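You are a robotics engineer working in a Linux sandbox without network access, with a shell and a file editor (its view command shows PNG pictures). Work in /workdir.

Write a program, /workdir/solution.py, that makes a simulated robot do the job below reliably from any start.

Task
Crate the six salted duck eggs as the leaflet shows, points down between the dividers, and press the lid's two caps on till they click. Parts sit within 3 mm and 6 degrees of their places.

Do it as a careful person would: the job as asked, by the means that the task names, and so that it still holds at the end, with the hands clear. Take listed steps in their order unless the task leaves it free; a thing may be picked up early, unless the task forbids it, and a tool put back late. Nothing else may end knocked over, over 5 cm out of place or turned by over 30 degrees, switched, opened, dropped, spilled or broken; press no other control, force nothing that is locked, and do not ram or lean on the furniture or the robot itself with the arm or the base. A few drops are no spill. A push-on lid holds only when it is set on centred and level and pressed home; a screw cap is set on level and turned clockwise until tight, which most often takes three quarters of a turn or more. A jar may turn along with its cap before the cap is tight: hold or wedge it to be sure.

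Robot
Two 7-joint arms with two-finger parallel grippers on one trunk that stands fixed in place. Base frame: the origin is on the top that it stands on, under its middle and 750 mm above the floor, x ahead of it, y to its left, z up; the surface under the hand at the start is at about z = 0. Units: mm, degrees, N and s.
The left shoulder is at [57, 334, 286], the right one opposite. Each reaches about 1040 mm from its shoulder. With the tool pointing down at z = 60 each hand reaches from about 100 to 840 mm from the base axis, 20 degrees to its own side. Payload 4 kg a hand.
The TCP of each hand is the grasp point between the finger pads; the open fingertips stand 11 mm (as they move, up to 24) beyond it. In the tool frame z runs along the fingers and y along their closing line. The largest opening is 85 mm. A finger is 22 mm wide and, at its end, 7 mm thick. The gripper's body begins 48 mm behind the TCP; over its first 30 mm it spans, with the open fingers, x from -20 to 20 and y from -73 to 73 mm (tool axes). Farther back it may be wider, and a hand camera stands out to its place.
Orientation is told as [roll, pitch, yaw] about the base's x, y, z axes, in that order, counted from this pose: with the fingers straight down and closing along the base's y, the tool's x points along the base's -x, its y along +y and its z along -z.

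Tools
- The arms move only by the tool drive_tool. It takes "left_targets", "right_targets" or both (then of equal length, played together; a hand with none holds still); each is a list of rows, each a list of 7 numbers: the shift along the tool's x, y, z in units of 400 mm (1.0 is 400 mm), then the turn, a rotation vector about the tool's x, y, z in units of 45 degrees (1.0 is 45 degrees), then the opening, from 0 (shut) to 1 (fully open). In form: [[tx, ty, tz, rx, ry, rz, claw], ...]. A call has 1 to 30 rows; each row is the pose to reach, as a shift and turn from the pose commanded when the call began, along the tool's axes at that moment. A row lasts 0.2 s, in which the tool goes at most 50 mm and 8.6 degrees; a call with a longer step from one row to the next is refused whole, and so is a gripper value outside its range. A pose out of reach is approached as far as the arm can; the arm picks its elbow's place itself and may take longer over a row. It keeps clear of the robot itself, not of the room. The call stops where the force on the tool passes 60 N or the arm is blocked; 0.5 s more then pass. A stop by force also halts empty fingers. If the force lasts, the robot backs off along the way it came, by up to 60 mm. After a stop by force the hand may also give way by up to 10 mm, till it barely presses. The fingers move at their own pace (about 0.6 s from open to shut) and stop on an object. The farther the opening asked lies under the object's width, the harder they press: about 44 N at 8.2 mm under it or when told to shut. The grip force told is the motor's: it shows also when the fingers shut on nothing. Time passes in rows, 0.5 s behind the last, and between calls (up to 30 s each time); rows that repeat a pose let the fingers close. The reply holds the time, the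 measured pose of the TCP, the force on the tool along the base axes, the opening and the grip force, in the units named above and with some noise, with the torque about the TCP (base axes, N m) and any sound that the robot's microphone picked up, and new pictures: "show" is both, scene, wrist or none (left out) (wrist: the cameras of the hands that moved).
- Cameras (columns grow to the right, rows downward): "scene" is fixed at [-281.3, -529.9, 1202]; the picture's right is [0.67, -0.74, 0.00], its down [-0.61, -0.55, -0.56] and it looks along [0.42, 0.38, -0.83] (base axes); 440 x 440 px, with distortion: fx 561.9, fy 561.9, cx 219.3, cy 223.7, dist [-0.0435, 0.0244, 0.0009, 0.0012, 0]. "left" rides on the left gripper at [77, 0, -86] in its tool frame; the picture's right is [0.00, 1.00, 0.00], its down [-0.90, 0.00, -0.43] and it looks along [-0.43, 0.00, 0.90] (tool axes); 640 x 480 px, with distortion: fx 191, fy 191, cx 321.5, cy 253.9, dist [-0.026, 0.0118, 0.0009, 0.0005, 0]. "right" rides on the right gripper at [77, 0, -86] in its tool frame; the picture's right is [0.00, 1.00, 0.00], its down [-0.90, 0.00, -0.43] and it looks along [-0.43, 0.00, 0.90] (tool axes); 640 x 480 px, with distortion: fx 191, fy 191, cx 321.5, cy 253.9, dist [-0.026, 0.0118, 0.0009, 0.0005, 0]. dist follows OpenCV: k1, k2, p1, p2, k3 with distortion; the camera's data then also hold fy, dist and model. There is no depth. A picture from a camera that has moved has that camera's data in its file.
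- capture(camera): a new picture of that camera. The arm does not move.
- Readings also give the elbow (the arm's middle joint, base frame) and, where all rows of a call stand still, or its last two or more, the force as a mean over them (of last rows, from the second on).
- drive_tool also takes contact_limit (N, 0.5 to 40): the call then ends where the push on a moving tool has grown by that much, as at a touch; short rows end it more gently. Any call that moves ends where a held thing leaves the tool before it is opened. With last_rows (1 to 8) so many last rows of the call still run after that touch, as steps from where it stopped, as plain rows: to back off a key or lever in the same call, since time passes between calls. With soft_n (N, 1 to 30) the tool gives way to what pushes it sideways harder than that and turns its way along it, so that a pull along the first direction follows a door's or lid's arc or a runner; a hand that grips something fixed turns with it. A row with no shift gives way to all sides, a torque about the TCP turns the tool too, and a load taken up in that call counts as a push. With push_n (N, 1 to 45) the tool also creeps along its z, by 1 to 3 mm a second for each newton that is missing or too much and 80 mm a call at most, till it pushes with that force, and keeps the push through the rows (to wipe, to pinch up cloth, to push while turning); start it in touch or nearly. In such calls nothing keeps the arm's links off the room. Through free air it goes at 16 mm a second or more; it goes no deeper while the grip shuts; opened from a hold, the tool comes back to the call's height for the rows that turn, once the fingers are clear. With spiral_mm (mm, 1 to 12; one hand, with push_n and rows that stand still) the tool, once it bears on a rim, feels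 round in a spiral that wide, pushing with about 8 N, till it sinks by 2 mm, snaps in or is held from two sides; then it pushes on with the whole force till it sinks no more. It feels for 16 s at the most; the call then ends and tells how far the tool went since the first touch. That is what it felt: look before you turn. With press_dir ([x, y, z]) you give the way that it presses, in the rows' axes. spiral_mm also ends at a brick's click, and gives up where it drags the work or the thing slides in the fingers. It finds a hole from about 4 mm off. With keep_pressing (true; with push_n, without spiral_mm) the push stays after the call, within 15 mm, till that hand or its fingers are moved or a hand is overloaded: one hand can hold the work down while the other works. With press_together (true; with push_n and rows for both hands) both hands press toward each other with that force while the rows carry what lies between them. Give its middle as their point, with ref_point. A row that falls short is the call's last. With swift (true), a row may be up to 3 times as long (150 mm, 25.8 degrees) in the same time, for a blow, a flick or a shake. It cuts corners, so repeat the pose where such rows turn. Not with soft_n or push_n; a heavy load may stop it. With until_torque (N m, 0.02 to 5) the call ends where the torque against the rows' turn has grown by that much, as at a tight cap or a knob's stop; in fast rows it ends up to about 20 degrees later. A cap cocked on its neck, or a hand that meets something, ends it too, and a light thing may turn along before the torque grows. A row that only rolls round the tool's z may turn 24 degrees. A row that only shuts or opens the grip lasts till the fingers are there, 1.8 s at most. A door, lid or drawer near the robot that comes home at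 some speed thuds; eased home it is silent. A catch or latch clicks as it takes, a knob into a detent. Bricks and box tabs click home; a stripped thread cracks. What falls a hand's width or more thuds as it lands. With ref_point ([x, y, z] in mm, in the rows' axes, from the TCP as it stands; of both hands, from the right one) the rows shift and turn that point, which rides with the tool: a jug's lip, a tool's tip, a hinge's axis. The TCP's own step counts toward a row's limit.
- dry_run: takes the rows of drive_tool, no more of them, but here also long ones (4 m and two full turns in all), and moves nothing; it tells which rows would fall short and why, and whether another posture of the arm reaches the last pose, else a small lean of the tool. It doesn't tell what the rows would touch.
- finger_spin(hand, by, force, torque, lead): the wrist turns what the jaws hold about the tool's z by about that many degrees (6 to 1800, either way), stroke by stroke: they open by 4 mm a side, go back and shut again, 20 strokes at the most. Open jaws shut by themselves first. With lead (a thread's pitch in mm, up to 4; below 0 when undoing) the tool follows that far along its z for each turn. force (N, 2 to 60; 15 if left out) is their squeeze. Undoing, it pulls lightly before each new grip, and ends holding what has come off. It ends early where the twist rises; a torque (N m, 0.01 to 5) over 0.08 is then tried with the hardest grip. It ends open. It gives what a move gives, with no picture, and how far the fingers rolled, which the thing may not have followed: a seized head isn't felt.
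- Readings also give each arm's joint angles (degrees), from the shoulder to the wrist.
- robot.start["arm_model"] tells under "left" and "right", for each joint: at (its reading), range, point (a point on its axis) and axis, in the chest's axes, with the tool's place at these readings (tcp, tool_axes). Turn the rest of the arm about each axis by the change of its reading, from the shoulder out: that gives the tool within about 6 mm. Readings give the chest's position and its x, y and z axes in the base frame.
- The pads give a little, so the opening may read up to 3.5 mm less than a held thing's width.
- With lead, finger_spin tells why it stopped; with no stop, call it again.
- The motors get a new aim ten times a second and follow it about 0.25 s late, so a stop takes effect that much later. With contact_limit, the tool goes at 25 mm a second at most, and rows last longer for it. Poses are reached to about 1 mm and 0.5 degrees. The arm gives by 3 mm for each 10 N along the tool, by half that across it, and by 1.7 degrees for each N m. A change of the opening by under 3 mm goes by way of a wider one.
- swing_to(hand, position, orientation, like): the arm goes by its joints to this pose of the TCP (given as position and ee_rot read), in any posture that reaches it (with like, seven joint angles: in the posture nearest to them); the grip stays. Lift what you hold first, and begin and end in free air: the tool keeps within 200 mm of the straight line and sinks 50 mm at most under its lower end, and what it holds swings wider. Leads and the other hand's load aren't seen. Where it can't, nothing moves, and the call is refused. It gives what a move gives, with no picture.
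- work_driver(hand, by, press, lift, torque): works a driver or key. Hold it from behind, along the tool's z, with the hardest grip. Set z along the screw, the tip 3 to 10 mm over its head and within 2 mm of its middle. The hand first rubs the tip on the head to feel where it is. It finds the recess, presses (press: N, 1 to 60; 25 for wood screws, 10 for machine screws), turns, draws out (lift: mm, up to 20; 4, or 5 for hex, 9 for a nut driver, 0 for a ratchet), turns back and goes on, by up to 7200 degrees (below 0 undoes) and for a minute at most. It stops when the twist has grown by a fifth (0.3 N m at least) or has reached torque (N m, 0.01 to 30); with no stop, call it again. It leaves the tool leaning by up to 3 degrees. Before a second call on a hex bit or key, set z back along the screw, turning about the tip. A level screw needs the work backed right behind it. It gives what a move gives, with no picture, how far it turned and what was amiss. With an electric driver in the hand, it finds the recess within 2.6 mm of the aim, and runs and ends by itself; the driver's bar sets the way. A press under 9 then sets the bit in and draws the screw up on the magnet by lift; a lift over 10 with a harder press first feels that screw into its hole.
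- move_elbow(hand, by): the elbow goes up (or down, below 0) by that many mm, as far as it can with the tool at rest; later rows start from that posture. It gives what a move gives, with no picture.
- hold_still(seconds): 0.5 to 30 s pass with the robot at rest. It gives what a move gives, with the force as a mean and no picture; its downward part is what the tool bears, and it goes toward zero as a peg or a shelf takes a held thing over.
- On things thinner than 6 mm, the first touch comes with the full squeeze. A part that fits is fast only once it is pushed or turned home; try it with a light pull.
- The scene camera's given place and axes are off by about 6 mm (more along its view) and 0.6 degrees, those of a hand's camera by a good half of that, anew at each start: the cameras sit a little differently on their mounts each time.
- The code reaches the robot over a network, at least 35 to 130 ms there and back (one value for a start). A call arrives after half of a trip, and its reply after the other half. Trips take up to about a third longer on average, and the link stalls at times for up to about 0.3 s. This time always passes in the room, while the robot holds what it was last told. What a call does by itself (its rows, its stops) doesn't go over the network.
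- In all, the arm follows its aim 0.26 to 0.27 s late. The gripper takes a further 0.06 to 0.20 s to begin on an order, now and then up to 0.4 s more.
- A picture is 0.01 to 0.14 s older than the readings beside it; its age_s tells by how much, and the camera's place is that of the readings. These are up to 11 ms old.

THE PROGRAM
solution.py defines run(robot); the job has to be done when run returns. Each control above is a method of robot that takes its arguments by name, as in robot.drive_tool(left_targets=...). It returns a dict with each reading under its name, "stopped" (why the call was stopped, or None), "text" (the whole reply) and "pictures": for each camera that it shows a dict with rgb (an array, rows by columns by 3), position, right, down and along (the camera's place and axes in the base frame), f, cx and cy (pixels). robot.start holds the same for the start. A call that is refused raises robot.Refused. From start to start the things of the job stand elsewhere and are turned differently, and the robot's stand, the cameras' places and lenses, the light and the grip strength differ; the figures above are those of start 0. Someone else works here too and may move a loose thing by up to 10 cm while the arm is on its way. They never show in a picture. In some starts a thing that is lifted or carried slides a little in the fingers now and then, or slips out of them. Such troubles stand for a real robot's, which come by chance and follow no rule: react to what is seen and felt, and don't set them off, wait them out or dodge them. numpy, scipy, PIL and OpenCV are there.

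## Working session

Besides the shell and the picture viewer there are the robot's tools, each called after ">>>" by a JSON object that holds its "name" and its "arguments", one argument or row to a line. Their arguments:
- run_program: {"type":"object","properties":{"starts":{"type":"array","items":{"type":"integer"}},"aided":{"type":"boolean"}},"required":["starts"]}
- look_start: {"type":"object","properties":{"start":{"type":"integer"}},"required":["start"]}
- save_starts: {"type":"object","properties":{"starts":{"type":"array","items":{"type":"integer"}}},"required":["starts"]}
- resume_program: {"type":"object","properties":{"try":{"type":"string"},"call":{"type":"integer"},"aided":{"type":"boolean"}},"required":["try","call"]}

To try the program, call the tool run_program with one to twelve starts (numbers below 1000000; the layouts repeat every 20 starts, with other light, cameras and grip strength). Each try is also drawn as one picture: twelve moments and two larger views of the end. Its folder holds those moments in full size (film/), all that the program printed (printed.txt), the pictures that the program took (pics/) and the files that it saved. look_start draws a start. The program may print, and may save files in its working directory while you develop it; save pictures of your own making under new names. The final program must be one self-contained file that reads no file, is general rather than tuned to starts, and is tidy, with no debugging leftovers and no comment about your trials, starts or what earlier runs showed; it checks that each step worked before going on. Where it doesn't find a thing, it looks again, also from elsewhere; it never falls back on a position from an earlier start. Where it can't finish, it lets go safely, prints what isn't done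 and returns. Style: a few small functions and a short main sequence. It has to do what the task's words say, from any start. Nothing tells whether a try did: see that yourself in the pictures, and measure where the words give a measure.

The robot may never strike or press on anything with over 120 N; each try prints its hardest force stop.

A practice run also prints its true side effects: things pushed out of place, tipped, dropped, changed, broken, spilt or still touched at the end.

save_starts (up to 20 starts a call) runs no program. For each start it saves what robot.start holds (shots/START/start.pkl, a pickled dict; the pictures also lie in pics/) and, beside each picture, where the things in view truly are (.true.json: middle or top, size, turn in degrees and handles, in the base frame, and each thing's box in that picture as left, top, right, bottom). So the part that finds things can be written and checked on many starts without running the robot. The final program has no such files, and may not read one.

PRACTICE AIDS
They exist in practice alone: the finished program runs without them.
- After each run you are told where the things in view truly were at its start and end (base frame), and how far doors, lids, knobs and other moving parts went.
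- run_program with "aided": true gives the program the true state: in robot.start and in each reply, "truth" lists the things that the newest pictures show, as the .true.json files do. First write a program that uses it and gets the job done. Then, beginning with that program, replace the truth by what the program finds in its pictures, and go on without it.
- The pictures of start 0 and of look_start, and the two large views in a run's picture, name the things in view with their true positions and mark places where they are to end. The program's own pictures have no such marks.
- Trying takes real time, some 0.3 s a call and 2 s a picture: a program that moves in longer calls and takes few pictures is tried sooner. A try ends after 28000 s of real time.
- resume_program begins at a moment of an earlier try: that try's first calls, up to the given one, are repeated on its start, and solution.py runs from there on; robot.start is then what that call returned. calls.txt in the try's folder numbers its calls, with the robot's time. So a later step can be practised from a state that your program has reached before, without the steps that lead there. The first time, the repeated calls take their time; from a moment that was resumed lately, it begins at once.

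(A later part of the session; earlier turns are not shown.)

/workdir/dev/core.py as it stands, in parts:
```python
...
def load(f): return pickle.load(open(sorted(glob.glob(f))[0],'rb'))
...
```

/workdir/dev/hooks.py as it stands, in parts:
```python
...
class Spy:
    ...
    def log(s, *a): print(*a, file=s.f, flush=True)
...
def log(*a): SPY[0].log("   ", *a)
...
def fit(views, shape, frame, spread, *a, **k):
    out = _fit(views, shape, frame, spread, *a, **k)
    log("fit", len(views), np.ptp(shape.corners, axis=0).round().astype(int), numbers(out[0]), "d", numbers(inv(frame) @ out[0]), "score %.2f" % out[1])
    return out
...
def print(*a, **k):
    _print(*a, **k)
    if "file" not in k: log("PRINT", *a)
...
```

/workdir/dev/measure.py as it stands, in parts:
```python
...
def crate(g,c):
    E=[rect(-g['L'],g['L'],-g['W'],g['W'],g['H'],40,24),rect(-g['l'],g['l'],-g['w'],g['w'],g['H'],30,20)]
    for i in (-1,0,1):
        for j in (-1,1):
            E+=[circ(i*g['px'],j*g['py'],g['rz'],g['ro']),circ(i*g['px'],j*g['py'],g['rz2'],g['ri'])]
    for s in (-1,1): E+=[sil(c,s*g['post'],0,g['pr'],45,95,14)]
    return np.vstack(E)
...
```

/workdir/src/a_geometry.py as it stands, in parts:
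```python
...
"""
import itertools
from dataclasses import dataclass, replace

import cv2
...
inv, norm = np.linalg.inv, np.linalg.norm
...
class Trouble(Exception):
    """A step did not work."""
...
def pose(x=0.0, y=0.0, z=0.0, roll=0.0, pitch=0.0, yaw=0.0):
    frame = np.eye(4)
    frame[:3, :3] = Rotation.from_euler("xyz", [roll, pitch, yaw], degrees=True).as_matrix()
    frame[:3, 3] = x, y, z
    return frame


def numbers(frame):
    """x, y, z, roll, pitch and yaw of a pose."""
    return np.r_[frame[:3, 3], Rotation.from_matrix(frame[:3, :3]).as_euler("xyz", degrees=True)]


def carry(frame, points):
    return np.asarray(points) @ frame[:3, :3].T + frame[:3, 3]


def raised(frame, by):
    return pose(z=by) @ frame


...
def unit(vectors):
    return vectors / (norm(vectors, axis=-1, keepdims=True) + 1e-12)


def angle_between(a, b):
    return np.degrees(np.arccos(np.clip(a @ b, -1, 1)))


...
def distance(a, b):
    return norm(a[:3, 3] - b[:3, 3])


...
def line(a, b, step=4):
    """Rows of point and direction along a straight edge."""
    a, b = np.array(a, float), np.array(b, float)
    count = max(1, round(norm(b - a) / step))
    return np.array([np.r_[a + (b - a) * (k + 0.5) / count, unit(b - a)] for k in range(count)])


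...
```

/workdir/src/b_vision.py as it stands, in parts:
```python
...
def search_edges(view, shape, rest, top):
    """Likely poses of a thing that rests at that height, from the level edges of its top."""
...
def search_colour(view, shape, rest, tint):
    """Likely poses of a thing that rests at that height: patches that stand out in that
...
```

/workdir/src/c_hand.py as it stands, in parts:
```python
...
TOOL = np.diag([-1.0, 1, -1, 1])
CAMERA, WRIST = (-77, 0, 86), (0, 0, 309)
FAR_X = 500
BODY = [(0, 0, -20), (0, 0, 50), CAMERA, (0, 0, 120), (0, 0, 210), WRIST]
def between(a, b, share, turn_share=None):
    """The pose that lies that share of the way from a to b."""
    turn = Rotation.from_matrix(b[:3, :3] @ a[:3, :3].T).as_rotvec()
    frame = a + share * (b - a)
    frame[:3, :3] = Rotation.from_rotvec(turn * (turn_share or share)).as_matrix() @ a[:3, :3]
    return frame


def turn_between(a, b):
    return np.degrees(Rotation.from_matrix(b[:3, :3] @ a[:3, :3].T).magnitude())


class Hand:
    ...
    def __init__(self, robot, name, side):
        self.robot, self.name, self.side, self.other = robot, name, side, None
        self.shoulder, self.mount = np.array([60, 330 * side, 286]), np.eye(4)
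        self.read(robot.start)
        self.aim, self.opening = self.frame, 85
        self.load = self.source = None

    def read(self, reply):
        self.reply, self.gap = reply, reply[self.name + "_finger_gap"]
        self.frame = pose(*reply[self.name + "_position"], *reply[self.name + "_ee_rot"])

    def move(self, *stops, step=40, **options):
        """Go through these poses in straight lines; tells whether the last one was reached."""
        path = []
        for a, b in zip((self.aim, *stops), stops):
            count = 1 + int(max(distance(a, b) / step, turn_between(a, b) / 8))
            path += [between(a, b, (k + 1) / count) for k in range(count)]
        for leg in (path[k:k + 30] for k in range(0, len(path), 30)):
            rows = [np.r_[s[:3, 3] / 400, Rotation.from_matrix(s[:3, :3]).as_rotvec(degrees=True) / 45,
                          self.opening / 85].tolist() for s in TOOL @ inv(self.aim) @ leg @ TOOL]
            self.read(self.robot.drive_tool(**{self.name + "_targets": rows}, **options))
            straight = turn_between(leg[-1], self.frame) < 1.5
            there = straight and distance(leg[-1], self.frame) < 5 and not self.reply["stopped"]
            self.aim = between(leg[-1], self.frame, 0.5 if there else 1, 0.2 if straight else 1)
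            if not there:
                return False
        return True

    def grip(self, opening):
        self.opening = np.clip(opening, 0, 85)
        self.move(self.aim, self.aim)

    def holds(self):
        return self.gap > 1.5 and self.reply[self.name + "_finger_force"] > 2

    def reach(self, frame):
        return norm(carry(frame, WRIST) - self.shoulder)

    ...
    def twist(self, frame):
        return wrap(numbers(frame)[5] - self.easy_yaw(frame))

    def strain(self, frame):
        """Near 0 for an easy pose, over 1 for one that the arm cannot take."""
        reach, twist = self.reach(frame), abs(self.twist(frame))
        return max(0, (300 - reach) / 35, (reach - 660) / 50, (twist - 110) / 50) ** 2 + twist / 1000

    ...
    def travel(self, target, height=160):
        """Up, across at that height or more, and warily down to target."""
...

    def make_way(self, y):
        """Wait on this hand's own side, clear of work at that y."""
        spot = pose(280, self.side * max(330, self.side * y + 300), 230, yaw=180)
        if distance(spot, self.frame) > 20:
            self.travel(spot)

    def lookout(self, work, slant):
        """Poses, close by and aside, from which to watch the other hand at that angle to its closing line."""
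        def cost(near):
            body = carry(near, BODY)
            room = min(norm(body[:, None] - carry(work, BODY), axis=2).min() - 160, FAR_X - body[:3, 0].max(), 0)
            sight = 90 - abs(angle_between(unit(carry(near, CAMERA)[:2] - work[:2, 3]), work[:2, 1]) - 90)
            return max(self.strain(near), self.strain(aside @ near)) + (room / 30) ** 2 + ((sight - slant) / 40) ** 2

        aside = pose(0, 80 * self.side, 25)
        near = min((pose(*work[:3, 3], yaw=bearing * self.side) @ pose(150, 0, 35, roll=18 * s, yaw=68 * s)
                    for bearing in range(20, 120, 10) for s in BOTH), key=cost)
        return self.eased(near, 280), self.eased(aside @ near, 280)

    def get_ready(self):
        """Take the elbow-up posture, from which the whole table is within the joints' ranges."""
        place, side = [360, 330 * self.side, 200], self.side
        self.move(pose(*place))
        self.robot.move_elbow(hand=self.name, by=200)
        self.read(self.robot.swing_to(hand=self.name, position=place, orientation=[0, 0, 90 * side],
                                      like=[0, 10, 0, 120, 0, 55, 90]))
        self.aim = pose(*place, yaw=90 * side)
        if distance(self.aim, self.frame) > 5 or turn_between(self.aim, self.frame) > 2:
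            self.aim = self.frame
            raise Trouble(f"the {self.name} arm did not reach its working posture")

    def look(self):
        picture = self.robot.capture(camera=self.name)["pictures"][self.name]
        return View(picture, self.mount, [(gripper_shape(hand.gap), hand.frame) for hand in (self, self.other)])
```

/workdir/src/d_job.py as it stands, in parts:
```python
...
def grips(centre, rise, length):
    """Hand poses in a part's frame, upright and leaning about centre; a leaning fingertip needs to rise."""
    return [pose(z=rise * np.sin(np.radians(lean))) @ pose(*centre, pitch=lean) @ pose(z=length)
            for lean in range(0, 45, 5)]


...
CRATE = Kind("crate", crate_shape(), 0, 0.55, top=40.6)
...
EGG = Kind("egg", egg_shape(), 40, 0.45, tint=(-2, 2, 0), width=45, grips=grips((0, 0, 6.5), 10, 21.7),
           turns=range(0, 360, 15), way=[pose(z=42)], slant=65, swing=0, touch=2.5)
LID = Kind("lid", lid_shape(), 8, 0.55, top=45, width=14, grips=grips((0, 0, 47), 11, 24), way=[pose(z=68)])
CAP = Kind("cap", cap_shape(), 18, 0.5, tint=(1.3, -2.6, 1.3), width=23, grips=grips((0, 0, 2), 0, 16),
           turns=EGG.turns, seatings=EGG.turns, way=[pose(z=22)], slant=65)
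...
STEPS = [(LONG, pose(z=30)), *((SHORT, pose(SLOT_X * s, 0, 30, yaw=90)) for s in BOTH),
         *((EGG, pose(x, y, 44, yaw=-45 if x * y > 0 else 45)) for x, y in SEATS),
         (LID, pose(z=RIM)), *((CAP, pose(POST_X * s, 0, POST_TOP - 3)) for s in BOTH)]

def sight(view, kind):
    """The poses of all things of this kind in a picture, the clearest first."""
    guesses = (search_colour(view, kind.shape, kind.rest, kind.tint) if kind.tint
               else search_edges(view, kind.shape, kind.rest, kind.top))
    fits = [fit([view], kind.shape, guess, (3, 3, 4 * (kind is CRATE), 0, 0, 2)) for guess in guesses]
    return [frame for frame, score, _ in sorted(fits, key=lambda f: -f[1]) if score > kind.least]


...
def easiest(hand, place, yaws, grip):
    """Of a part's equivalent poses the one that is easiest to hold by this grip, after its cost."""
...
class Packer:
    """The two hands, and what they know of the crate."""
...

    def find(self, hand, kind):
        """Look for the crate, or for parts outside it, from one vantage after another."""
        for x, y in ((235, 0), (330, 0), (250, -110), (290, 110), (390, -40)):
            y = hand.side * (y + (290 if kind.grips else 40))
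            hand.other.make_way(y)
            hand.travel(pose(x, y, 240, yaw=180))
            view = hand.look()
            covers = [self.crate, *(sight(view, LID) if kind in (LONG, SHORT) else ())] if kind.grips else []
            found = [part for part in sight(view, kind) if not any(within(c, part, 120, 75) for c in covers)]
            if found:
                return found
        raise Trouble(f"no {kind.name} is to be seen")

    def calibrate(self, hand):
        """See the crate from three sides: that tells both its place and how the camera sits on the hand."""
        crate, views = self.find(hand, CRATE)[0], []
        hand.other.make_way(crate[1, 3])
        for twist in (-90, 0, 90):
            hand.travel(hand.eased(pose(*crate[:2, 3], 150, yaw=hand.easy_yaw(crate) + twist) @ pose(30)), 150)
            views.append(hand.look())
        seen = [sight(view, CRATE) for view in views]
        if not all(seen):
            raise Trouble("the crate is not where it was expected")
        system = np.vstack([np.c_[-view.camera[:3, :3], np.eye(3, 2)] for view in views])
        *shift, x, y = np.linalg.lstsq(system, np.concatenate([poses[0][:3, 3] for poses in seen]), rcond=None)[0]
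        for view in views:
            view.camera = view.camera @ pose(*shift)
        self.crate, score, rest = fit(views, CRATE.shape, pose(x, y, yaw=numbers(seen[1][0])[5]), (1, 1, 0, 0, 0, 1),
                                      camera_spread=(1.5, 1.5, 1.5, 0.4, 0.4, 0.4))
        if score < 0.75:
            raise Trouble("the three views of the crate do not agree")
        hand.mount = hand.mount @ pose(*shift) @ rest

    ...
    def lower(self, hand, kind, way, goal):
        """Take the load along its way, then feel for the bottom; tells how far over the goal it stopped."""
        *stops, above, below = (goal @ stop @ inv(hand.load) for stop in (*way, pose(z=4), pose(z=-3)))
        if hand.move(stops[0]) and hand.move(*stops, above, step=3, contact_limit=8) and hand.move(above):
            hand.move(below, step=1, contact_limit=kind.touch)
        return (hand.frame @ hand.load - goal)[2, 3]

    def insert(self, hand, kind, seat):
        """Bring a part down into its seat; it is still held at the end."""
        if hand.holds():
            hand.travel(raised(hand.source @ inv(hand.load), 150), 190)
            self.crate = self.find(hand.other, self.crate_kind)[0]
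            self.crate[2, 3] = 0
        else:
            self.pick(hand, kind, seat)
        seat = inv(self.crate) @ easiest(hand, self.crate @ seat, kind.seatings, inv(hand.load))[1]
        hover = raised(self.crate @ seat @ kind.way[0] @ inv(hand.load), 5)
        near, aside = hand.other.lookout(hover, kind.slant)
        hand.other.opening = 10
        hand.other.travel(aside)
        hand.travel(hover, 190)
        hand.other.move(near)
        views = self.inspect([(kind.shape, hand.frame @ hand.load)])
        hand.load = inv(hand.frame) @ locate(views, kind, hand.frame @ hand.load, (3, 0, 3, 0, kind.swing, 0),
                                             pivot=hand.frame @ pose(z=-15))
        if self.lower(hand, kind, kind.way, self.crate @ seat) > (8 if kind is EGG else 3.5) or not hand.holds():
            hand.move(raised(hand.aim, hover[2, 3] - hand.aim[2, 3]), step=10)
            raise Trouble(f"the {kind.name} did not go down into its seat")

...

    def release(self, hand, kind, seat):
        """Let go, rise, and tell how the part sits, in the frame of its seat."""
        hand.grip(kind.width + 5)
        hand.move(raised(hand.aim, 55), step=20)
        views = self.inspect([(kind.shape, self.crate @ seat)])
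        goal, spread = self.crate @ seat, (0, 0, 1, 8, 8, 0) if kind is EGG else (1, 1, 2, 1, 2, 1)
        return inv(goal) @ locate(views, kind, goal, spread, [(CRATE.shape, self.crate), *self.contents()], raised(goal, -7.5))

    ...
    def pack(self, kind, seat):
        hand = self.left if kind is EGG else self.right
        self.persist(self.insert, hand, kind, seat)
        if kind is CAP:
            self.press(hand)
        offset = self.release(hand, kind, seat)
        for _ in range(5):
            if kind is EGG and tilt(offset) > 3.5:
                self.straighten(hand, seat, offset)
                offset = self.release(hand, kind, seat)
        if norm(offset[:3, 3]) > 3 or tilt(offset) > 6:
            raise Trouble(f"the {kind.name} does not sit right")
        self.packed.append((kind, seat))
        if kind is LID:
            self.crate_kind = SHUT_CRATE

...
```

```bash
cd /workdir && python3 - <<'E'
s=open('src/c_hand.py').read()
a=s.index('    def move(self'); b=s.index('    def grip(')
s=s[:a]+'''    def drive(self, path, options):
        rows = [np.r_[s[:3, 3] / 400, Rotation.from_matrix(s[:3, :3]).as_rotvec(degrees=True) / 45,
                      self.opening / 85].tolist() for s in TOOL @ inv(self.aim) @ path @ TOOL]
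        self.read(self.robot.drive_tool(**{self.name + "_targets": rows}, **options))
        straight = turn_between(path[-1], self.frame) < 1.5
        there = straight and distance(path[-1], self.frame) < 5 and not self.reply["stopped"]
        self.aim = between(path[-1], self.frame, 0.5 if there else 1, 0.2 if straight else 1)
        return there

    def move(self, *stops, step=40, **options):
        """Go through these poses in straight lines; tells whether the last one was reached."""
        path = []
        for a, b in zip((self.aim, *stops), stops):
            count = 1 + int(max(distance(a, b) / step, turn_between(a, b) / 8))
            path += [between(a, b, (k + 1) / count) for k in range(count)]
        return all(self.drive(leg, options) or (not self.reply["stopped"] and self.drive(leg[-1:], options))
                   for leg in (path[k:k + 30] for k in range(0, len(path), 30)))

'''+s[b:]
a=s.index('    def make_way(self'); b=s.index('    def lookout(')
s=s[:a]+'''    def swing(self, frame, last_joint=0):
        """Go there in the elbow-up posture, from which the whole table is within the joints' ranges."""
        place = numbers(frame).tolist()
        self.read(self.robot.swing_to(hand=self.name, position=place[:3], orientation=place[3:],
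                                      like=[0, 10, 0, 120, 0, 55, last_joint]))
        self.aim = self.frame
        if distance(frame, self.frame) > 5 or turn_between(frame, self.frame) > 2:
            raise Trouble(f"the {self.name} arm did not reach its working posture")

    def get_ready(self):
        self.move(pose(360, 330 * self.side, 200))
        self.robot.move_elbow(hand=self.name, by=200)
        self.swing(pose(360, 330 * self.side, 200, yaw=90 * self.side), 90)

    def station(self, frame):
        """Go to a place in free air, and unwind the arm there if it has wound up."""
        self.travel(frame, frame[2, 3])
        if abs(self.reply[self.name + "_joint angles"][2]) > 50:
            self.swing(frame)

    def make_way(self, y):
        """Wait on this hand's own side, clear of work at that y."""
        spot = pose(380, self.side * max(330, self.side * y + 300), 200, yaw=180)
        if distance(spot, self.frame) > 20:
            self.station(spot)

'''+s[b:]
a=s.rindex('    def get_ready(self'); b=s.index('    def look(self')
s=s[:a]+s[b:]
open('src/c_hand.py','w').write(s)
s=open('src/d_job.py').read()
s=s.replace("for x, y in ((235, 0), (330, 0), (250, -110), (290, 110), (390, -40)):","for x, y, pitch in ((300, 0, -12), (370, 0, 0), (250, -110, -10), (300, 110, -8), (260, 0, -15)):")
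s=s.replace("hand.travel(pose(x, y, 240, yaw=180))","hand.station(pose(x, y, 230, pitch=pitch, yaw=180))")
s=s.replace('''    guesses = (search_colour(view, kind.shape, kind.rest, kind.tint) if kind.tint
               else search_edges(view, kind.shape, kind.rest, kind.top))
    fits = [fit([view], kind.shape, guess, (3, 3, 4 * (kind is CRATE), 0, 0, 2)) for guess in guesses]
''','''    search = search_colour if kind.tint else search_edges
    fits = [fit([view], kind.shape, guess, (3, 3, 3 * rough, 0, 0, 2)) for error in ((-9, 0, 9) if rough else (0,))
            for guess in search(view, kind.shape, kind.rest + error, kind.tint or kind.top)]
''')
s=s.replace('''def sight(view, kind):
    """The poses of all things of this kind in a picture, the clearest first."""''','''def sight(view, kind, rough=False):
    """The poses of all things of this kind in a picture, the clearest first; rough if the camera's height is unsure."""''')
s=s.replace("def find(self, hand, kind):","def find(self, hand, kind, rough=False):").replace("for part in sight(view, kind) if","for part in sight(view, kind, rough) if")
s=s.replace("self.find(hand, CRATE)[0], []","self.find(hand, CRATE, True)[0], []").replace("[sight(view, CRATE) for","[sight(view, CRATE, True) for")
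s=s.replace("            self.crate[2, 3] = 0\n","").replace("            hand.travel(raised(hand.source @ inv(hand.load), 150), 190)\n","")
s=s.replace("        hand.travel(hover, 190)\n","        hand.travel(hover, 190 if kind is LID else 175)\n")
open('src/d_job.py','w').write(s)
E
dev/B
cat > dev/S <<'E'
#!/usr/bin/env python3
"summary of runs: S RUNNO"
import sys,re,glob,numpy as np
for d in sys.argv[1:]:
  for f in sorted(glob.glob(f'/workdir/runs/{int(d):03d}_*/log.txt')):
    L=[l.rstrip() for l in open(f)]; o=f.split('/')[3]
    for h in 'lr':
        J=np.array([eval(re.search(r' j (\[[^]]*\])',l).group(1)) for l in L if re.match(r'\d+ drive '+h,l)][1:] or [[0]*7])
        o+=' | '+' '.join('j%d %d'%(k+1,abs(J[:,k]).max()) for k in (0,3,6))+' sw%d'%sum(bool(re.match(r'\d+ swing '+h,l)) for l in L)
    print(o,'| tilts',' '.join(re.search(r'tilt (\S+)',l).group(1)+('/'+l.split()[-1] if 'true' in l else '') for l in L if 'RESULT egg' in l),'| low',' '.join(l.split()[-1] for l in L if 'lowered' in l))
    last=''
    for l in L:
        s=re.sub(r'F \[[^]]*\]|hand out of reach, approached as far as the arm can|; the commanded pose is now the measured one|\(1 is at the shoulder\)','',l).strip()
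        if l[:1].isdigit(): last=l.split()[0]
        if re.search('left the tool|thud|pop|leant|REFUSED|passed its|blocked',l) or ('out of reach' in l and 'move_' not in l): print('  ',s[:230])
        if 'PRINT' in l and 'packed' not in l: print('   @'+last,s[6:100])
E
chmod +x dev/S
```

```text
(no output)
```

>>> {"name": "run_program", "arguments": {
  "starts": [9,10],
  "aided": true
}}

```text
start 9: the program ran to its end; ended at 642 s after 351 calls; force stops 0; side effects: none; picture: runs/015_start9/film.png
truly, at the start (base frame, mm): egg crate middle [281.0, -11.0, 51.0], turned -67.0 degrees; salted duck egg middle [267.0, 359.0, 40.0], turned -90.0 degrees; salted duck egg middle [266.0, 259.0, 40.0], turned -90.0 degrees; salted duck egg middle [352.0, 359.0, 40.0], turned -90.0 degrees; salted duck egg middle [351.0, 259.0, 40.0], turned -90.0 degrees; salted duck egg middle [437.0, 358.0, 40.0], turned -90.0 degrees; salted duck egg middle [436.0, 258.0, 40.0], turned -90.0 degrees; long divider middle [277.0, -262.0, 29.0], turned -91.0 degrees; short divider middle [223.0, -235.0, 29.0], turned -1.0 degrees; short divider middle [220.0, -366.0, 29.0], turned -1.0 degrees; slatted lid middle [421.0, -305.0, 43.0], turned -91.0 degrees; post cap middle [269.0, -387.0, 18.0], turned -91.0 degrees; post cap middle [308.0, -427.0, 18.0], turned -88.0 degrees; egg crate leaflet middle [633.0, 31.0, 133.0], turned -89.0 degrees; crate parts board middle [351.0, -303.0, 15.0], turned -91.0 degrees; egg board middle [367.0, 309.0, 15.0], turned -90.0 degrees
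truly, at the end (base frame, mm): egg crate middle [281.0, -9.0, 51.0], turned -67.0 degrees; salted duck egg middle [331.0, -51.0, 44.0], turned -81.0 degrees; salted duck egg middle [277.0, -74.0, 44.0], turned 38.0 degrees; salted duck egg middle [285.0, 56.0, 44.0], turned -108.0 degrees; salted duck egg middle [231.0, 33.0, 43.0], turned 173.0 degrees; salted duck egg middle [254.0, -21.0, 44.0], turned -112.0 degrees; salted duck egg middle [308.0, 3.0, 43.0], turned -97.0 degrees; long divider middle [281.0, -9.0, 30.0], turned 113.0 degrees; short divider middle [269.0, 17.0, 30.0], turned 113.0 degrees; short divider middle [292.0, -36.0, 30.0], turned 113.0 degrees; slatted lid middle [281.0, -9.0, 76.0], turned -67.0 degrees; post cap middle [242.0, 81.0, 98.0], turned -128.0 degrees; post cap middle [311.0, -425.0, 18.0], turned -88.0 degrees; crate parts board middle [352.0, -303.0, 15.0], turned -91.0 degrees; egg board middle [366.0, 309.0, 15.0], turned -90.0 degrees; egg crate leaflet middle [633.0, 31.0, 133.0], turned -89.0 degrees
Stopped: the cap did not click. Not done: cap

start 10: the program ran to its end; ended at 121 s after 62 calls; force stops 0; side effects: none; picture: runs/015_start10/film.png
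truly, at the start (base frame, mm): egg crate middle [269.0, 26.0, 51.0], turned 9.0 degrees; salted duck egg middle [225.0, 358.0, 40.0], turned -92.0 degrees; salted duck egg middle [221.0, 258.0, 40.0], turned -92.0 degrees; salted duck egg middle [310.0, 355.0, 40.0], turned -92.0 degrees; salted duck egg middle [306.0, 255.0, 40.0], turned -92.0 degrees; salted duck egg middle [395.0, 352.0, 40.0], turned -92.0 degrees; salted duck egg middle [391.0, 252.0, 40.0], turned -92.0 degrees; long divider middle [230.0, -265.0, 29.0], turned -98.0 degrees; short divider middle [178.0, -232.0, 29.0], turned -8.0 degrees; short divider middle [161.0, -362.0, 29.0], turned -8.0 degrees; slatted lid middle [368.0, -324.0, 43.0], turned -98.0 degrees; post cap middle [208.0, -388.0, 18.0], turned -98.0 degrees; post cap middle [249.0, -419.0, 18.0], turned -98.0 degrees; egg crate leaflet middle [596.0, 3.0, 133.0], turned -91.0 degrees; egg board middle [323.0, 304.0, 15.0], turned -92.0 degrees; crate parts board middle [299.0, -314.0, 15.0], turned -98.0 degrees
truly, at the end (base frame, mm): egg crate middle [178.0, 42.0, 51.0], turned 9.0 degrees; salted duck egg middle [225.0, 358.0, 40.0], turned -92.0 degrees; salted duck egg middle [221.0, 258.0, 40.0], turned -92.0 degrees; salted duck egg middle [310.0, 355.0, 40.0], turned -92.0 degrees; salted duck egg middle [306.0, 255.0, 40.0], turned -92.0 degrees; salted duck egg middle [395.0, 352.0, 40.0], turned -92.0 degrees; salted duck egg middle [391.0, 252.0, 40.0], turned -92.0 degrees; long divider middle [178.0, 42.0, 30.0], turned 9.0 degrees; short divider middle [178.0, -232.0, 29.0], turned -8.0 degrees; short divider middle [161.0, -363.0, 29.0], turned -8.0 degrees; slatted lid middle [368.0, -324.0, 43.0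], turned -98.0 degrees; post cap middle [208.0, -388.0, 18.0], turned -98.0 degrees; post cap middle [249.0, -419.0, 18.0], turned -98.0 degrees; egg board middle [323.0, 304.0, 15.0], turned -92.0 degrees; egg crate leaflet middle [596.0, 3.0, 133.0], turned -91.0 degrees; crate parts board middle [298.0, -314.0, 15.0], turned -98.0 degrees
Trying again: row 1 steps farther than a row can; nothing moved
Trying again: row 1 steps farther than a row can; nothing moved
Trying again: row 1 steps farther than a row can; nothing moved
Trying again: row 1 steps farther than a row can; nothing moved
Trying again: row 1 steps farther than a row can; nothing moved
Stopped: row 1 steps farther than a row can; nothing moved. Not done: short divider, short divider, egg, egg, egg, egg, egg, egg, lid, cap, cap
Not clear: row 1 steps farther than a row can; nothing moved
Not clear: row 1 steps farther than a row can; nothing moved
```

```bash
cd /workdir && dev/S 15
```

```text
015_start10 | j1 98 j4 139 j7 174 sw1 | j1 146 j4 137 j7 169 sw1 | tilts  | low 0.8
   47 drive l 109.5  [299.2, 196.0, 200.0] [-13.1, 0.1, 42.5]  g 9.3 0.2 j [97, 43, 123, 136, -50, 75, -174] left : row 10 (row 10: the arm would meet the other arm; short by 9.0 mm and 7.0 degrees)
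   REFUSED drive_tool row 1 steps farther than a row can; nothing moved
   @47 Trying again: row 1 steps farther than a row can; nothing moved
   48 drive l 110.6  [299.2, 195.9, 200.0] [-13.1, 0.1, 42.5]  g 9.3 0.1 j [98, 43, 123, 136, -50, 75, -174] left : row 2 (row 2: the arm would meet the other arm; short by 8.0 mm and 7.0 degrees)
   REFUSED drive_tool row 1 steps farther than a row can; nothing moved
   @48 Trying again: row 1 steps farther than a row can; nothing moved
   49 drive l 111.6  [299.1, 195.9, 200.0] [-13.1, 0.1, 42.5]  g 9.3 0.1 j [98, 43, 123, 136, -50, 75, -174] left : row 2 (row 2: the arm would meet the other arm; short by 8.0 mm and 7.0 degrees)
   REFUSED drive_tool row 1 steps farther than a row can; nothing moved
   @49 Trying again: row 1 steps farther than a row can; nothing moved
   50 drive l 112.7  [299.1, 195.9, 200.0] [-13.1, 0.1, 42.5]  g 9.3 0.2 j [98, 43, 123, 136, -50, 75, -174] left : row 2 (row 2: the arm would meet the other arm; short by 8.0 mm and 7.0 degrees)
   REFUSED drive_tool row 1 steps farther than a row can; nothing moved
   @50 Trying again: row 1 steps farther than a row can; nothing moved
   51 drive l 113.8  [299.1, 195.9, 200.0] [-13.1, 0.1, 42.5]  g 9.3 0.1 j [98, 43, 123, 136, -50, 75, -174] left : row 2 (row 2: the arm would meet the other arm; short by 7.0 mm and 7.0 degrees)
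   REFUSED drive_tool row 1 steps farther than a row can; nothing moved
   @51 Trying again: row 1 steps farther than a row can; nothing moved
   52 drive l 114.8  [299.1, 195.9, 200.0] [-13.1, 0.1, 42.5]  g 9.3 0.0 j [98, 43, 123, 136, -50, 75, -174] left : row 2 (row 2: the arm would meet the other arm; short by 8.0 mm and 7.0 degrees)
   REFUSED drive_tool row 1 steps farther than a row can; nothing moved
   @52 Stopped: row 1 steps farther than a row can; nothing moved. Not done: short divider, short div
   53 drive l 115.8  [299.2, 195.9, 200.0] [-13.1, 0.1, 42.5]  g 9.3 0.1 j [98, 43, 123, 136, -50, 75, -174] left : row 2 (row 2: the arm would meet the other arm; short by 9.0 mm and 7.0 degrees)
   REFUSED drive_tool row 1 steps farther than a row can; nothing moved
   @53 Not clear: row 1 steps farther than a row can; nothing moved
   54 drive r 120.5  [169.1, 38.8, 190.3] [-0.2, 24.6, -171.1]  g 9.9 0.0 j [146, 33, 78, 118, -16, 42, -54] right : row 3 (row 3: the arm would meet the other arm; short by 10.0 mm and 0.0 degrees)
   REFUSED drive_tool row 1 steps farther than a row can; nothing moved
   @54 Not clear: row 1 steps farther than a row can; nothing moved
015_start9 | j1 111 j4 139 j7 160 sw3 | j1 69 j4 140 j7 169 sw1 | tilts 0.2/2 4.7/3 0.6/2 1.9/0 1.3/0 3.1/2 1.6/0 | low 0.9 0.3 1.1 0.7 2.0 -0.2 -0.1 -1.0 0.1 -0.7 0.4 0.4 -0.4
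   @344 Stopped: the cap did not click. Not done: cap
   346 drive r 624.3  [312.5, -422.3, 172.0] [0.0, 8.6, 44.7]  g 22.9 38.1 j [29, 11, 49, 126, -1, 49, -115] heard: pop
```

```bash
cd /workdir && X="TRUE|fit" dev/L 015_start9 336 346; X="TRUE|fit" J='s/ F \[[^]]*\]//' dev/L 015_start10 17 47
```

```text
    held [ -0.2   0.  -16.9   0.   -8.6  -0. ]
338 drive r 605.8  [318.9, -101.0, 137.8] [0.0, 8.6, -141.2] F [-0.6, -0.5, 0.3] g 22.9 38.3
339 drive r 607.7 cl8 [317.9, -100.5, 117.6] [0.1, 8.4, -141.2] F [-1.4, -1.4, 0.0] g 22.9 38.9
340 drive r 608.5  [317.8, -100.7, 118.4] [0.0, 8.5, -141.2] F [0.5, -1.2, -0.7] g 22.9 37.9
341 drive r 610.8 cl8 [317.9, -101.1, 114.3] [0.2, 8.3, -141.2] F [-0.6, 0.0, -1.4] g 22.9 38.5 heard: snap row 7 (right hand): TOUCH
    lowered -0.4
342 drive r 612.5 {'push_n': 25} [318.1, -100.5, 112.9] [0.0, 9.1, -141.3] F [-5.7, -5.8, 22.4] g 22.9 38.3
343 drive r 614.3 {'push_n': 33} [318.9, -100.1, 110.8] [-0.2, 9.1, -141.3] F [-7.0, -8.3, 31.9] g 22.9 38.6
344 drive r 616.1 {'push_n': 42} [319.1, -100.0, 110.6] [-0.3, 9.0, -141.3] F [-8.6, -10.9, 39.6] g 22.9 38.4
    PRINT Stopped: the cap did not click. Not done: cap
345 drive l 618.5  [377.4, 330.2, 202.2] [0.2, -0.1, -179.9] F [-0.6, -0.5, -0.4] g 10.4 0.0
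346 drive r 624.3  [312.5, -422.3, 172.0] [0.0, 8.6, 44.7] F [-0.1, 0.6, -0.2] g 22.9 38.1 heard: pop
18 drive r 46.9  [151.4, 50.9, 150.0] [0.2, -0.1, 162.2] g 85.2 0.1 j [77, 22, 1, 110, -1, 47, -93]
20 drive r 50.2  [171.1, 13.2, 150.6] [0.1, 0.0, -107.7] g 85.2 0.0 j [55, 20, -20, 115, 10, 45, -10]
22 drive r 53.5  [208.0, 31.6, 149.8] [-0.2, 0.0, -18.1] g 85.2 0.0 j [37, 29, -42, 109, 24, 51, 69]
    ===== long divider
24 drive r 63.5  [300.5, -289.7, 229.4] [0.0, -12.2, 179.6] g 85.2 0.0 j [2, 6, -5, 116, -1, 68, -7]
26 drive r 68.9  [230.3, -255.7, 158.6] [-0.1, 25.1, 82.8] g 23.6 0.1 j [30, 14, -19, 131, 21, 59, -162]
27 drive r 71.7 cl6 [229.3, -255.4, 106.7] [0.0, 25.0, 82.9] g 23.6 0.1 j [35, 22, -15, 135, 26, 47, -169]
29 drive r 74.6 cl4 [230.1, -253.9, 55.4] [0.0, 25.0, 82.4] g 23.6 0.1 j [53, 31, 7, 137, 19, 32, -162]
31 drive r 76.1  [230.3, -253.8, 55.5] [0.0, 25.0, 82.4] g 4.2 24.1 j [53, 31, 7, 137, 19, 32, -162]
32 drive r 77.7  [229.7, -253.5, 94.8] [0.0, 25.0, 82.4] g 4.2 23.7 j [55, 23, 10, 136, 16, 41, -157]
33 drive l 84.9  [268.9, 237.4, 166.2] [-17.8, -0.1, -8.1] g 9.3 0.1 j [46, 3, 50, 139, -28, 46, -147]
34 drive r 89.1  [166.4, 38.9, 174.7] [-0.1, 27.7, -170.9] g 4.2 23.6 j [82, 20, -16, 118, 45, 51, -121]
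35 drive r 92.5 cl6 [167.5, 38.7, 104.7] [0.1, 27.3, -170.8] g 4.2 24.1 j [86, 29, -12, 123, 54, 41, -133]
36 drive l 93.8  [269.1, 146.8, 140.3] [-17.7, 0.0, -8.1] g 9.3 0.1 j [56, 11, 40, 138, -42, 37, -153]
    held [  1.1  -0.  -27.5   0.  -24.8  -0. ]
39 drive r 94.9  [166.7, 39.6, 99.6] [0.1, 27.2, -170.8] g 4.2 24.2 j [86, 29, -11, 123, 55, 41, -134]
40 drive r 99.3 cl8 [167.5, 40.2, 59.7] [0.0, 24.8, -171.2] g 4.2 24.1 j [86, 34, -9, 124, 60, 34, -139]
41 drive r 100.1  [167.7, 40.3, 59.9] [-0.1, 24.8, -171.3] g 4.2 24.3 j [86, 34, -9, 124, 60, 34, -139]
42 drive r 102.3 cl8 [167.7, 40.1, 56.2] [-0.2, 25.0, -171.3] g 4.2 23.7 j [87, 35, -8, 124, 61, 34, -141] row 8 (right hand): TOUCH
    lowered 0.8
43 drive r 103.3  [167.8, 40.2, 56.2] [0.1, 24.6, -171.2] g 9.9 0.1 j [86, 35, -8, 124, 60, 34, -140]
44 drive r 104.5  [167.4, 40.9, 110.0] [-0.1, 24.6, -171.1] g 9.9 0.0 j [82, 27, -13, 121, 51, 41, -128]
    RESULT long divider [-0.6  0.3 -0.5 -0.3  0.2 -0. ] tilt 0.3 true [-0.7 -0.5  0. ] 0
    ===== short divider
47 drive l 109.5  [299.2, 196.0, 200.0] [-13.1, 0.1, 42.5] g 9.3 0.2 j [97, 43, 123, 136, -50, 75, -174] left hand out of reach, approached as far as the arm can: row 10 
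```

```bash
cd /workdir && python3 - <<'E'
s=open('src/a_geometry.py').read()
s=s.replace("import itertools\n","import itertools\nimport re\n")
open('src/a_geometry.py','w').write(s)
s=open('src/c_hand.py').read()
s=s.replace('''        self.read(robot.start)
        self.aim, self.opening = self.frame, 85
        self.load = self.source = None
''','''        self.load, self.source, self.sounds = None, None, []
        self.read(robot.start)
        self.aim, self.opening = self.frame, 85
''')
s=s.replace('''*reply[self.name + "_ee_rot"])
''','''*reply[self.name + "_ee_rot"])
        self.sounds += re.findall(r"\\b(?:snap|click|pop)\\b", reply["text"])
''')
s=s.replace('''        return all(self.drive(leg, options) or (not self.reply["stopped"] and self.drive(leg[-1:], options))
                   for leg in (path[k:k + 30] for k in range(0, len(path), 30)))
''','''        return all(self.drive(path[k:k + 30], options) for k in range(0, len(path), 30))
''')
s=s.replace('''        straight = turn_between(path[-1], self.frame) < 1.5
        there = straight and distance(path[-1], self.frame) < 5 and not self.reply["stopped"]
        self.aim = between(path[-1], self.frame, 0.5 if there else 1, 0.2 if straight else 1)
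        return there
''','''        short, askew = distance(path[-1], self.frame), turn_between(path[-1], self.frame)
        there = not self.reply["stopped"] and short < 12 and askew < 4
        self.aim = between(path[-1], self.frame, 0.5 if there and short < 5 else 1, 0.2 if askew < 1.5 else 1)
        return there
''')
a=s.index('    def lookout('); b=s.index('    def look(self')
s=s[:a]+'''    def lookout(self, work, slant):
        """Poses, close by and aside, from which to watch the other hand at that angle to its closing line."""
        def option(bearing, turn, lean, away):
            near = pose(*work[:3, 3], yaw=bearing * self.side) @ pose(150 + away, 0, 35 + away, pitch=lean) @ pose(yaw=turn)
            aside, body = pose(0, 60 * self.side, 40) @ near, carry(near, BODY)
            room = min(norm(body[:, None] - carry(work, BODY), axis=2).min() - 160, FAR_X - body[:3, 0].max(), 0)
            sight = 90 - abs(angle_between(unit(carry(near, CAMERA)[:2] - work[:2, 3]), work[:2, 1]) - 90)
            flaws = room / 30, (sight - slant) / 50, (abs(turn) - 70) / 40, away / 80
            return 3 * max(self.strain(near), self.strain(aside)) + norm(flaws) ** 2, near, aside

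        choices = itertools.product(range(0, 120, 15), (-70, -45, 45, 70, 95), (0, 18), (0, 40))
        return min(itertools.starmap(option, choices), key=lambda o: o[0])[1:]

'''+s[b:]
open('src/c_hand.py','w').write(s)
s=open('src/d_job.py').read()
a=s.index('        if self.lower(hand, kind, kind.way'); b=s.index('    def release(')
s=s[:a]+'''        hand.sounds.clear()
        down = self.lower(hand, kind, kind.way, self.crate @ seat) < (8 if kind is EGG else 3.5) and hand.holds()
        if not down or (kind is CAP and not self.press(hand)):
            hand.move(raised(hand.aim, hover[2, 3] - hand.aim[2, 3]), step=10)
            raise Trouble(f"the {kind.name} did not go home")

    def press(self, hand):
        """Press the held cap on; tells whether it has clicked and stayed on."""
        for force in (25, 33, 42):
            hand.move(*[hand.aim] * 6, push_n=force)
            if hand.sounds and hand.sounds[-1] != "pop":
                return True
        return False

'''+s[b:]
s=s.replace('''        if kind is CAP:
            self.press(hand)
''','')
open('src/d_job.py','w').write(s)
E
dev/B; cat > dev/t6.py <<'E'
exec(open('/workdir/dev/core.py').read())
class R: start=pickle.load(open('/workdir/shots/0/start.pkl','rb')); Refused=KeyError
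p=Packer(R)
for c in ((178,42,9),(186,81,-89),(281,41,-94),(440,150,-73),(200,180,-110),(200,-100,20),(430,-60,10)):
    crate=pose(c[0],c[1],yaw=c[2]); print(c)
    for (kind,seat),lean in zip([STEPS[i] for i in (0,1,3,8,9,10,11)],(4,7,2,0,0,3,3)):
        h=p.left if kind is EGG else p.right; g=kind.grips[lean]
        cost,goal=easiest(h,crate@seat,kind.seatings,g); w=goal@kind.way[0]@g; t=time.time()
        n,a=h.other.lookout(w,kind.slant); o=h.other
        print('   %-6s cost %.1f tw %4.0f r %3.0f|'%(kind.name[:5],cost,h.twist(w),h.reach(w)),numbers(n).round(),'tw %.0f %.0f r %.0f %.0f'%(o.twist(n),o.twist(a),o.reach(n),o.reach(a)),'room %.0f'%norm(carry(n,BODY)[:, None] - carry(w, BODY), axis=2).min(),'sight %.0f'%(90 - abs(angle_between(unit(carry(n, CAMERA)[:2] - w[:2, 3]), w[:2, 1]) - 90)))
print(time.time()-t)
E
python3 dev/t6.py
```

```text
(178, 42, 9)
   long   cost 0.1 tw  -82 r 366| [359.  41. 175.   0.   0.  70.] tw -66 -73 r 461 446 room 153 sight 57
   short  cost 2.7 tw -166 r 596| [309. 165. 173.   0.   0. 100.] tw -46 -57 r 357 358 room 180 sight 3
   egg    cost 0.1 tw   50 r 322| [312.   6. 191.   0.   0. -70.] tw 57 62 r 471 452 room 148 sight 30
   egg    cost 0.0 tw   20 r 332| [ 181. -103.  189.    0.    0. -175.] tw -57 -49 r 333 326 room 155 sight 45
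   lid    cost 0.1 tw  -63 r 440| [129. 226. 255.   0.   0. 175.] tw 52 28 r 305 328 room 184 sight 18
   cap    cost 0.0 tw   -3 r 312| [176. 187. 212.   0.   0. 130.] tw 1 -14 r 299 310 room 146 sight 42
   cap    cost 0.0 tw   -9 r 390| [272. 244. 212.  17.   6. 161.] tw -22 -37 r 306 343 room 152 sight 75
(186, 81, -89)
   long   cost 0.0 tw   25 r 327| [351. 167. 175.   0.   0. 100.] tw -51 -61 r 387 389 room 175 sight 5
   short  cost 0.1 tw -102 r 451| [247. 274. 173.  17.   6. 131.] tw -56 -69 r 298 334 room 190 sight 52
   egg    cost 1.7 tw  123 r 274| [343. 136. 191. -17.   6. -71.] tw 58 62 r 632 604 room 154 sight 65
   egg    cost 0.1 tw  -71 r 370| [367.  24. 149. -17.   6. -71.] tw 68 73 r 558 535 room 148 sight 70
   lid    cost 0.0 tw   18 r 475| [331. 120. 215.  17.   6.  86.] tw -67 -75 r 465 466 room 148 sight 12
   cap    cost 0.0 tw   -0 r 465| [278. 340. 212.  17.   6. 131.] tw -68 -79 r 358 402 room 142 sight 53
   cap    cost 0.0 tw  -47 r 314| [233. 164. 212.  17.   6. 146.] tw -14 -30 r 305 327 room 158 sight 67
(281, 41, -94)
   long   cost 0.0 tw   37 r 339| [425.  71. 135.  17.   6.  86.] tw -67 -73 r 533 523 room 146 sight 7
   short  cost 0.1 tw  -94 r 419| [299. 256. 173.  17.   6. 146.] tw -38 -51 r 320 353 room 192 sight 32
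   egg    cost 0.1 tw -100 r 334| [442.  54. 191.   0.   0. -85.] tw 50 55 r 582 562 room 156 sight 58
   egg    cost 0.1 tw  -84 r 449| [451. -58. 149. -17.   6. -86.] tw 67 73 r 565 555 room 148 sight 60
   lid    cost 0.0 tw   27 r 477| [426.  80. 215.  17.   6.  86.] tw -68 -74 r 557 553 room 148 sight 7
   cap    cost 0.0 tw    8 r 463| [237. 318. 212.   0.   0. 175.] tw -1 -20 r 295 331 room 141 sight 80
   cap    cost 0.0 tw   25 r 308| [322. 123. 212.   0.   0. 145.] tw 3 -6 r 409 408 room 140 sight 70
(440, 150, -73)
   long   cost 0.1 tw   66 r 559| [443. 332. 175.   0.   0. 160.] tw -20 -29 r 431 455 room 155 sight 49
   short  cost 0.1 tw  -54 r 471| [351. 352. 173.  17.   6. 176.] tw -27 -37 r 341 387 room 188 sight 23
   egg    cost 0.1 tw -105 r 394| [ 397.   10.  191.    0.    0. -160.] tw -25 -20 r 524 506 room 142 sight 38
   egg    cost 0.1 tw  -90 r 501| [ 436.  -80.  189.    0.    0. -175.] tw -29 -22 r 499 491 room 120 sight 53
   lid    cost 0.1 tw   55 r 645| [489. 334. 255.   0.   0. 120.] tw -60 -68 r 511 538 room 135 sight 36
   cap    cost 0.0 tw    4 r 608| [360. 424. 212.  17.   6. 176.] tw -38 -46 r 399 452 room 157 sight 68
   cap    cost 0.0 tw    4 r 501| [417. 237. 212.  17.   6. 176.] tw -4 -14 r 398 426 room 169 sight 53
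(200, 180, -110)
   long   cost 0.0 tw   -6 r 415| [347. 172. 135.  17.   6.  71.] tw -87 -95 r 438 435 room 146 sight 6
   short  cost 0.1 tw  108 r 588| [241. 386. 173.  17.   6. 161.] tw -59 -69 r 297 355 room 191 sight 1
   egg    cost 6.1 tw -137 r 236| [ 360.  151.  191.    0.    0. -100.] tw 22 25 r 606 576 room 156 sight 59
   egg    cost 0.5 tw   80 r 295| [ 372.   20.  189.  -17.    6. -101.] tw 42 48 r 535 521 room 156 sight 56
   lid    cost 0.0 tw   -5 r 566| [350. 180. 215.  17.   6.  71.] tw -88 -96 r 470 475 room 148 sight 6
   cap    cost 0.0 tw   -5 r 563| [183. 452. 212.  17.   6. 176.] tw -69 -74 r 322 390 room 152 sight 76
   cap    cost 0.0 tw   -7 r 379| [260. 249. 212.   0.   0. 130.] tw -28 -44 r 320 341 room 141 sight 56
(200, -100, 20)
   long   cost 0.9 tw  153 r 390| [208.  93. 175.   0.   0.  20.] tw -102 -110 r 342 332 room 179 sight 4
   short  cost 2.1 tw -155 r 438| [296.  56. 173.   0.   0. 115.] tw -16 -23 r 411 396 room 175 sight 1
   egg    cost 0.1 tw   60 r 475| [ 247. -311.  191.  -17.    6. -131.] tw 64 77 r 314 357 room 145 sight 76
   egg    cost 0.0 tw   39 r 446| [ 294. -236.  189.  -17.    6. -146.] tw 34 47 r 325 355 room 150 sight 61
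   lid    cost 0.0 tw  -39 r 337| [200.  90. 255.   0.   0.  20.] tw -100 -108 r 393 391 room 182 sight 4
   cap    cost 0.5 tw -134 r 292| [288. -82. 212.  17.   6.  86.] tw -44 -49 r 549 527 room 167 sight 56
   cap    cost 0.0 tw    2 r 306| [289. 120. 212.  17.   6. 161.] tw 7 -6 r 338 351 room 155 sight 71
(430, -60, 10)
   long   cost 0.0 tw  -35 r 363| [372. 122. 175.  17.   6. 176.] tw 18 7 r 360 368 room 183 sight 16
   short  cost 0.1 tw   94 r 387| [446.  47. 133.   0.   0. 145.] tw 1 -5 r 503 487 room 140 sight 35
   egg    cost 0.0 tw   21 r 498| [ 375. -287.  191.  -17.    6. -161.] tw 29 39 r 376 411 room 163 sight 56
   egg    cost 0.0 tw    5 r 566| [ 433. -204.  189.  -17.    6. -176.] tw -1 8 r 401 422 room 176 sight 41
   lid    cost 0.0 tw  -26 r 501| [381. 124. 255.  17.   6. 176.] tw 17 6 r 412 427 room 184 sight 16
   cap    cost 0.0 tw   -4 r 325| [330. 110. 212.  17.   6. 161.] tw 6 -6 r 370 381 room 162 sight 61
   cap    cost 0.0 tw   -8 r 488| [484. 100. 172.   0.   0.  35.] tw -117 -123 r 520 514 room 136 sight 20
0.02743983268737793
```

```bash
cd /workdir && python3 - <<'E'
s=open('src/c_hand.py').read()
s=s.replace('''            near = pose(*work[:3, 3], yaw=bearing * self.side) @ pose(150 + away, 0, 35 + away, pitch=lean) @ pose(yaw=turn)
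''','''            near = pose(*work[:2, 3], min(work[2, 3] + 35 + away, 215), yaw=bearing * self.side)
            near = near @ pose(150 + away, pitch=lean) @ pose(yaw=turn)
''')
open('src/c_hand.py','w').write(s)
E
dev/B
```

```text
(no output)
```

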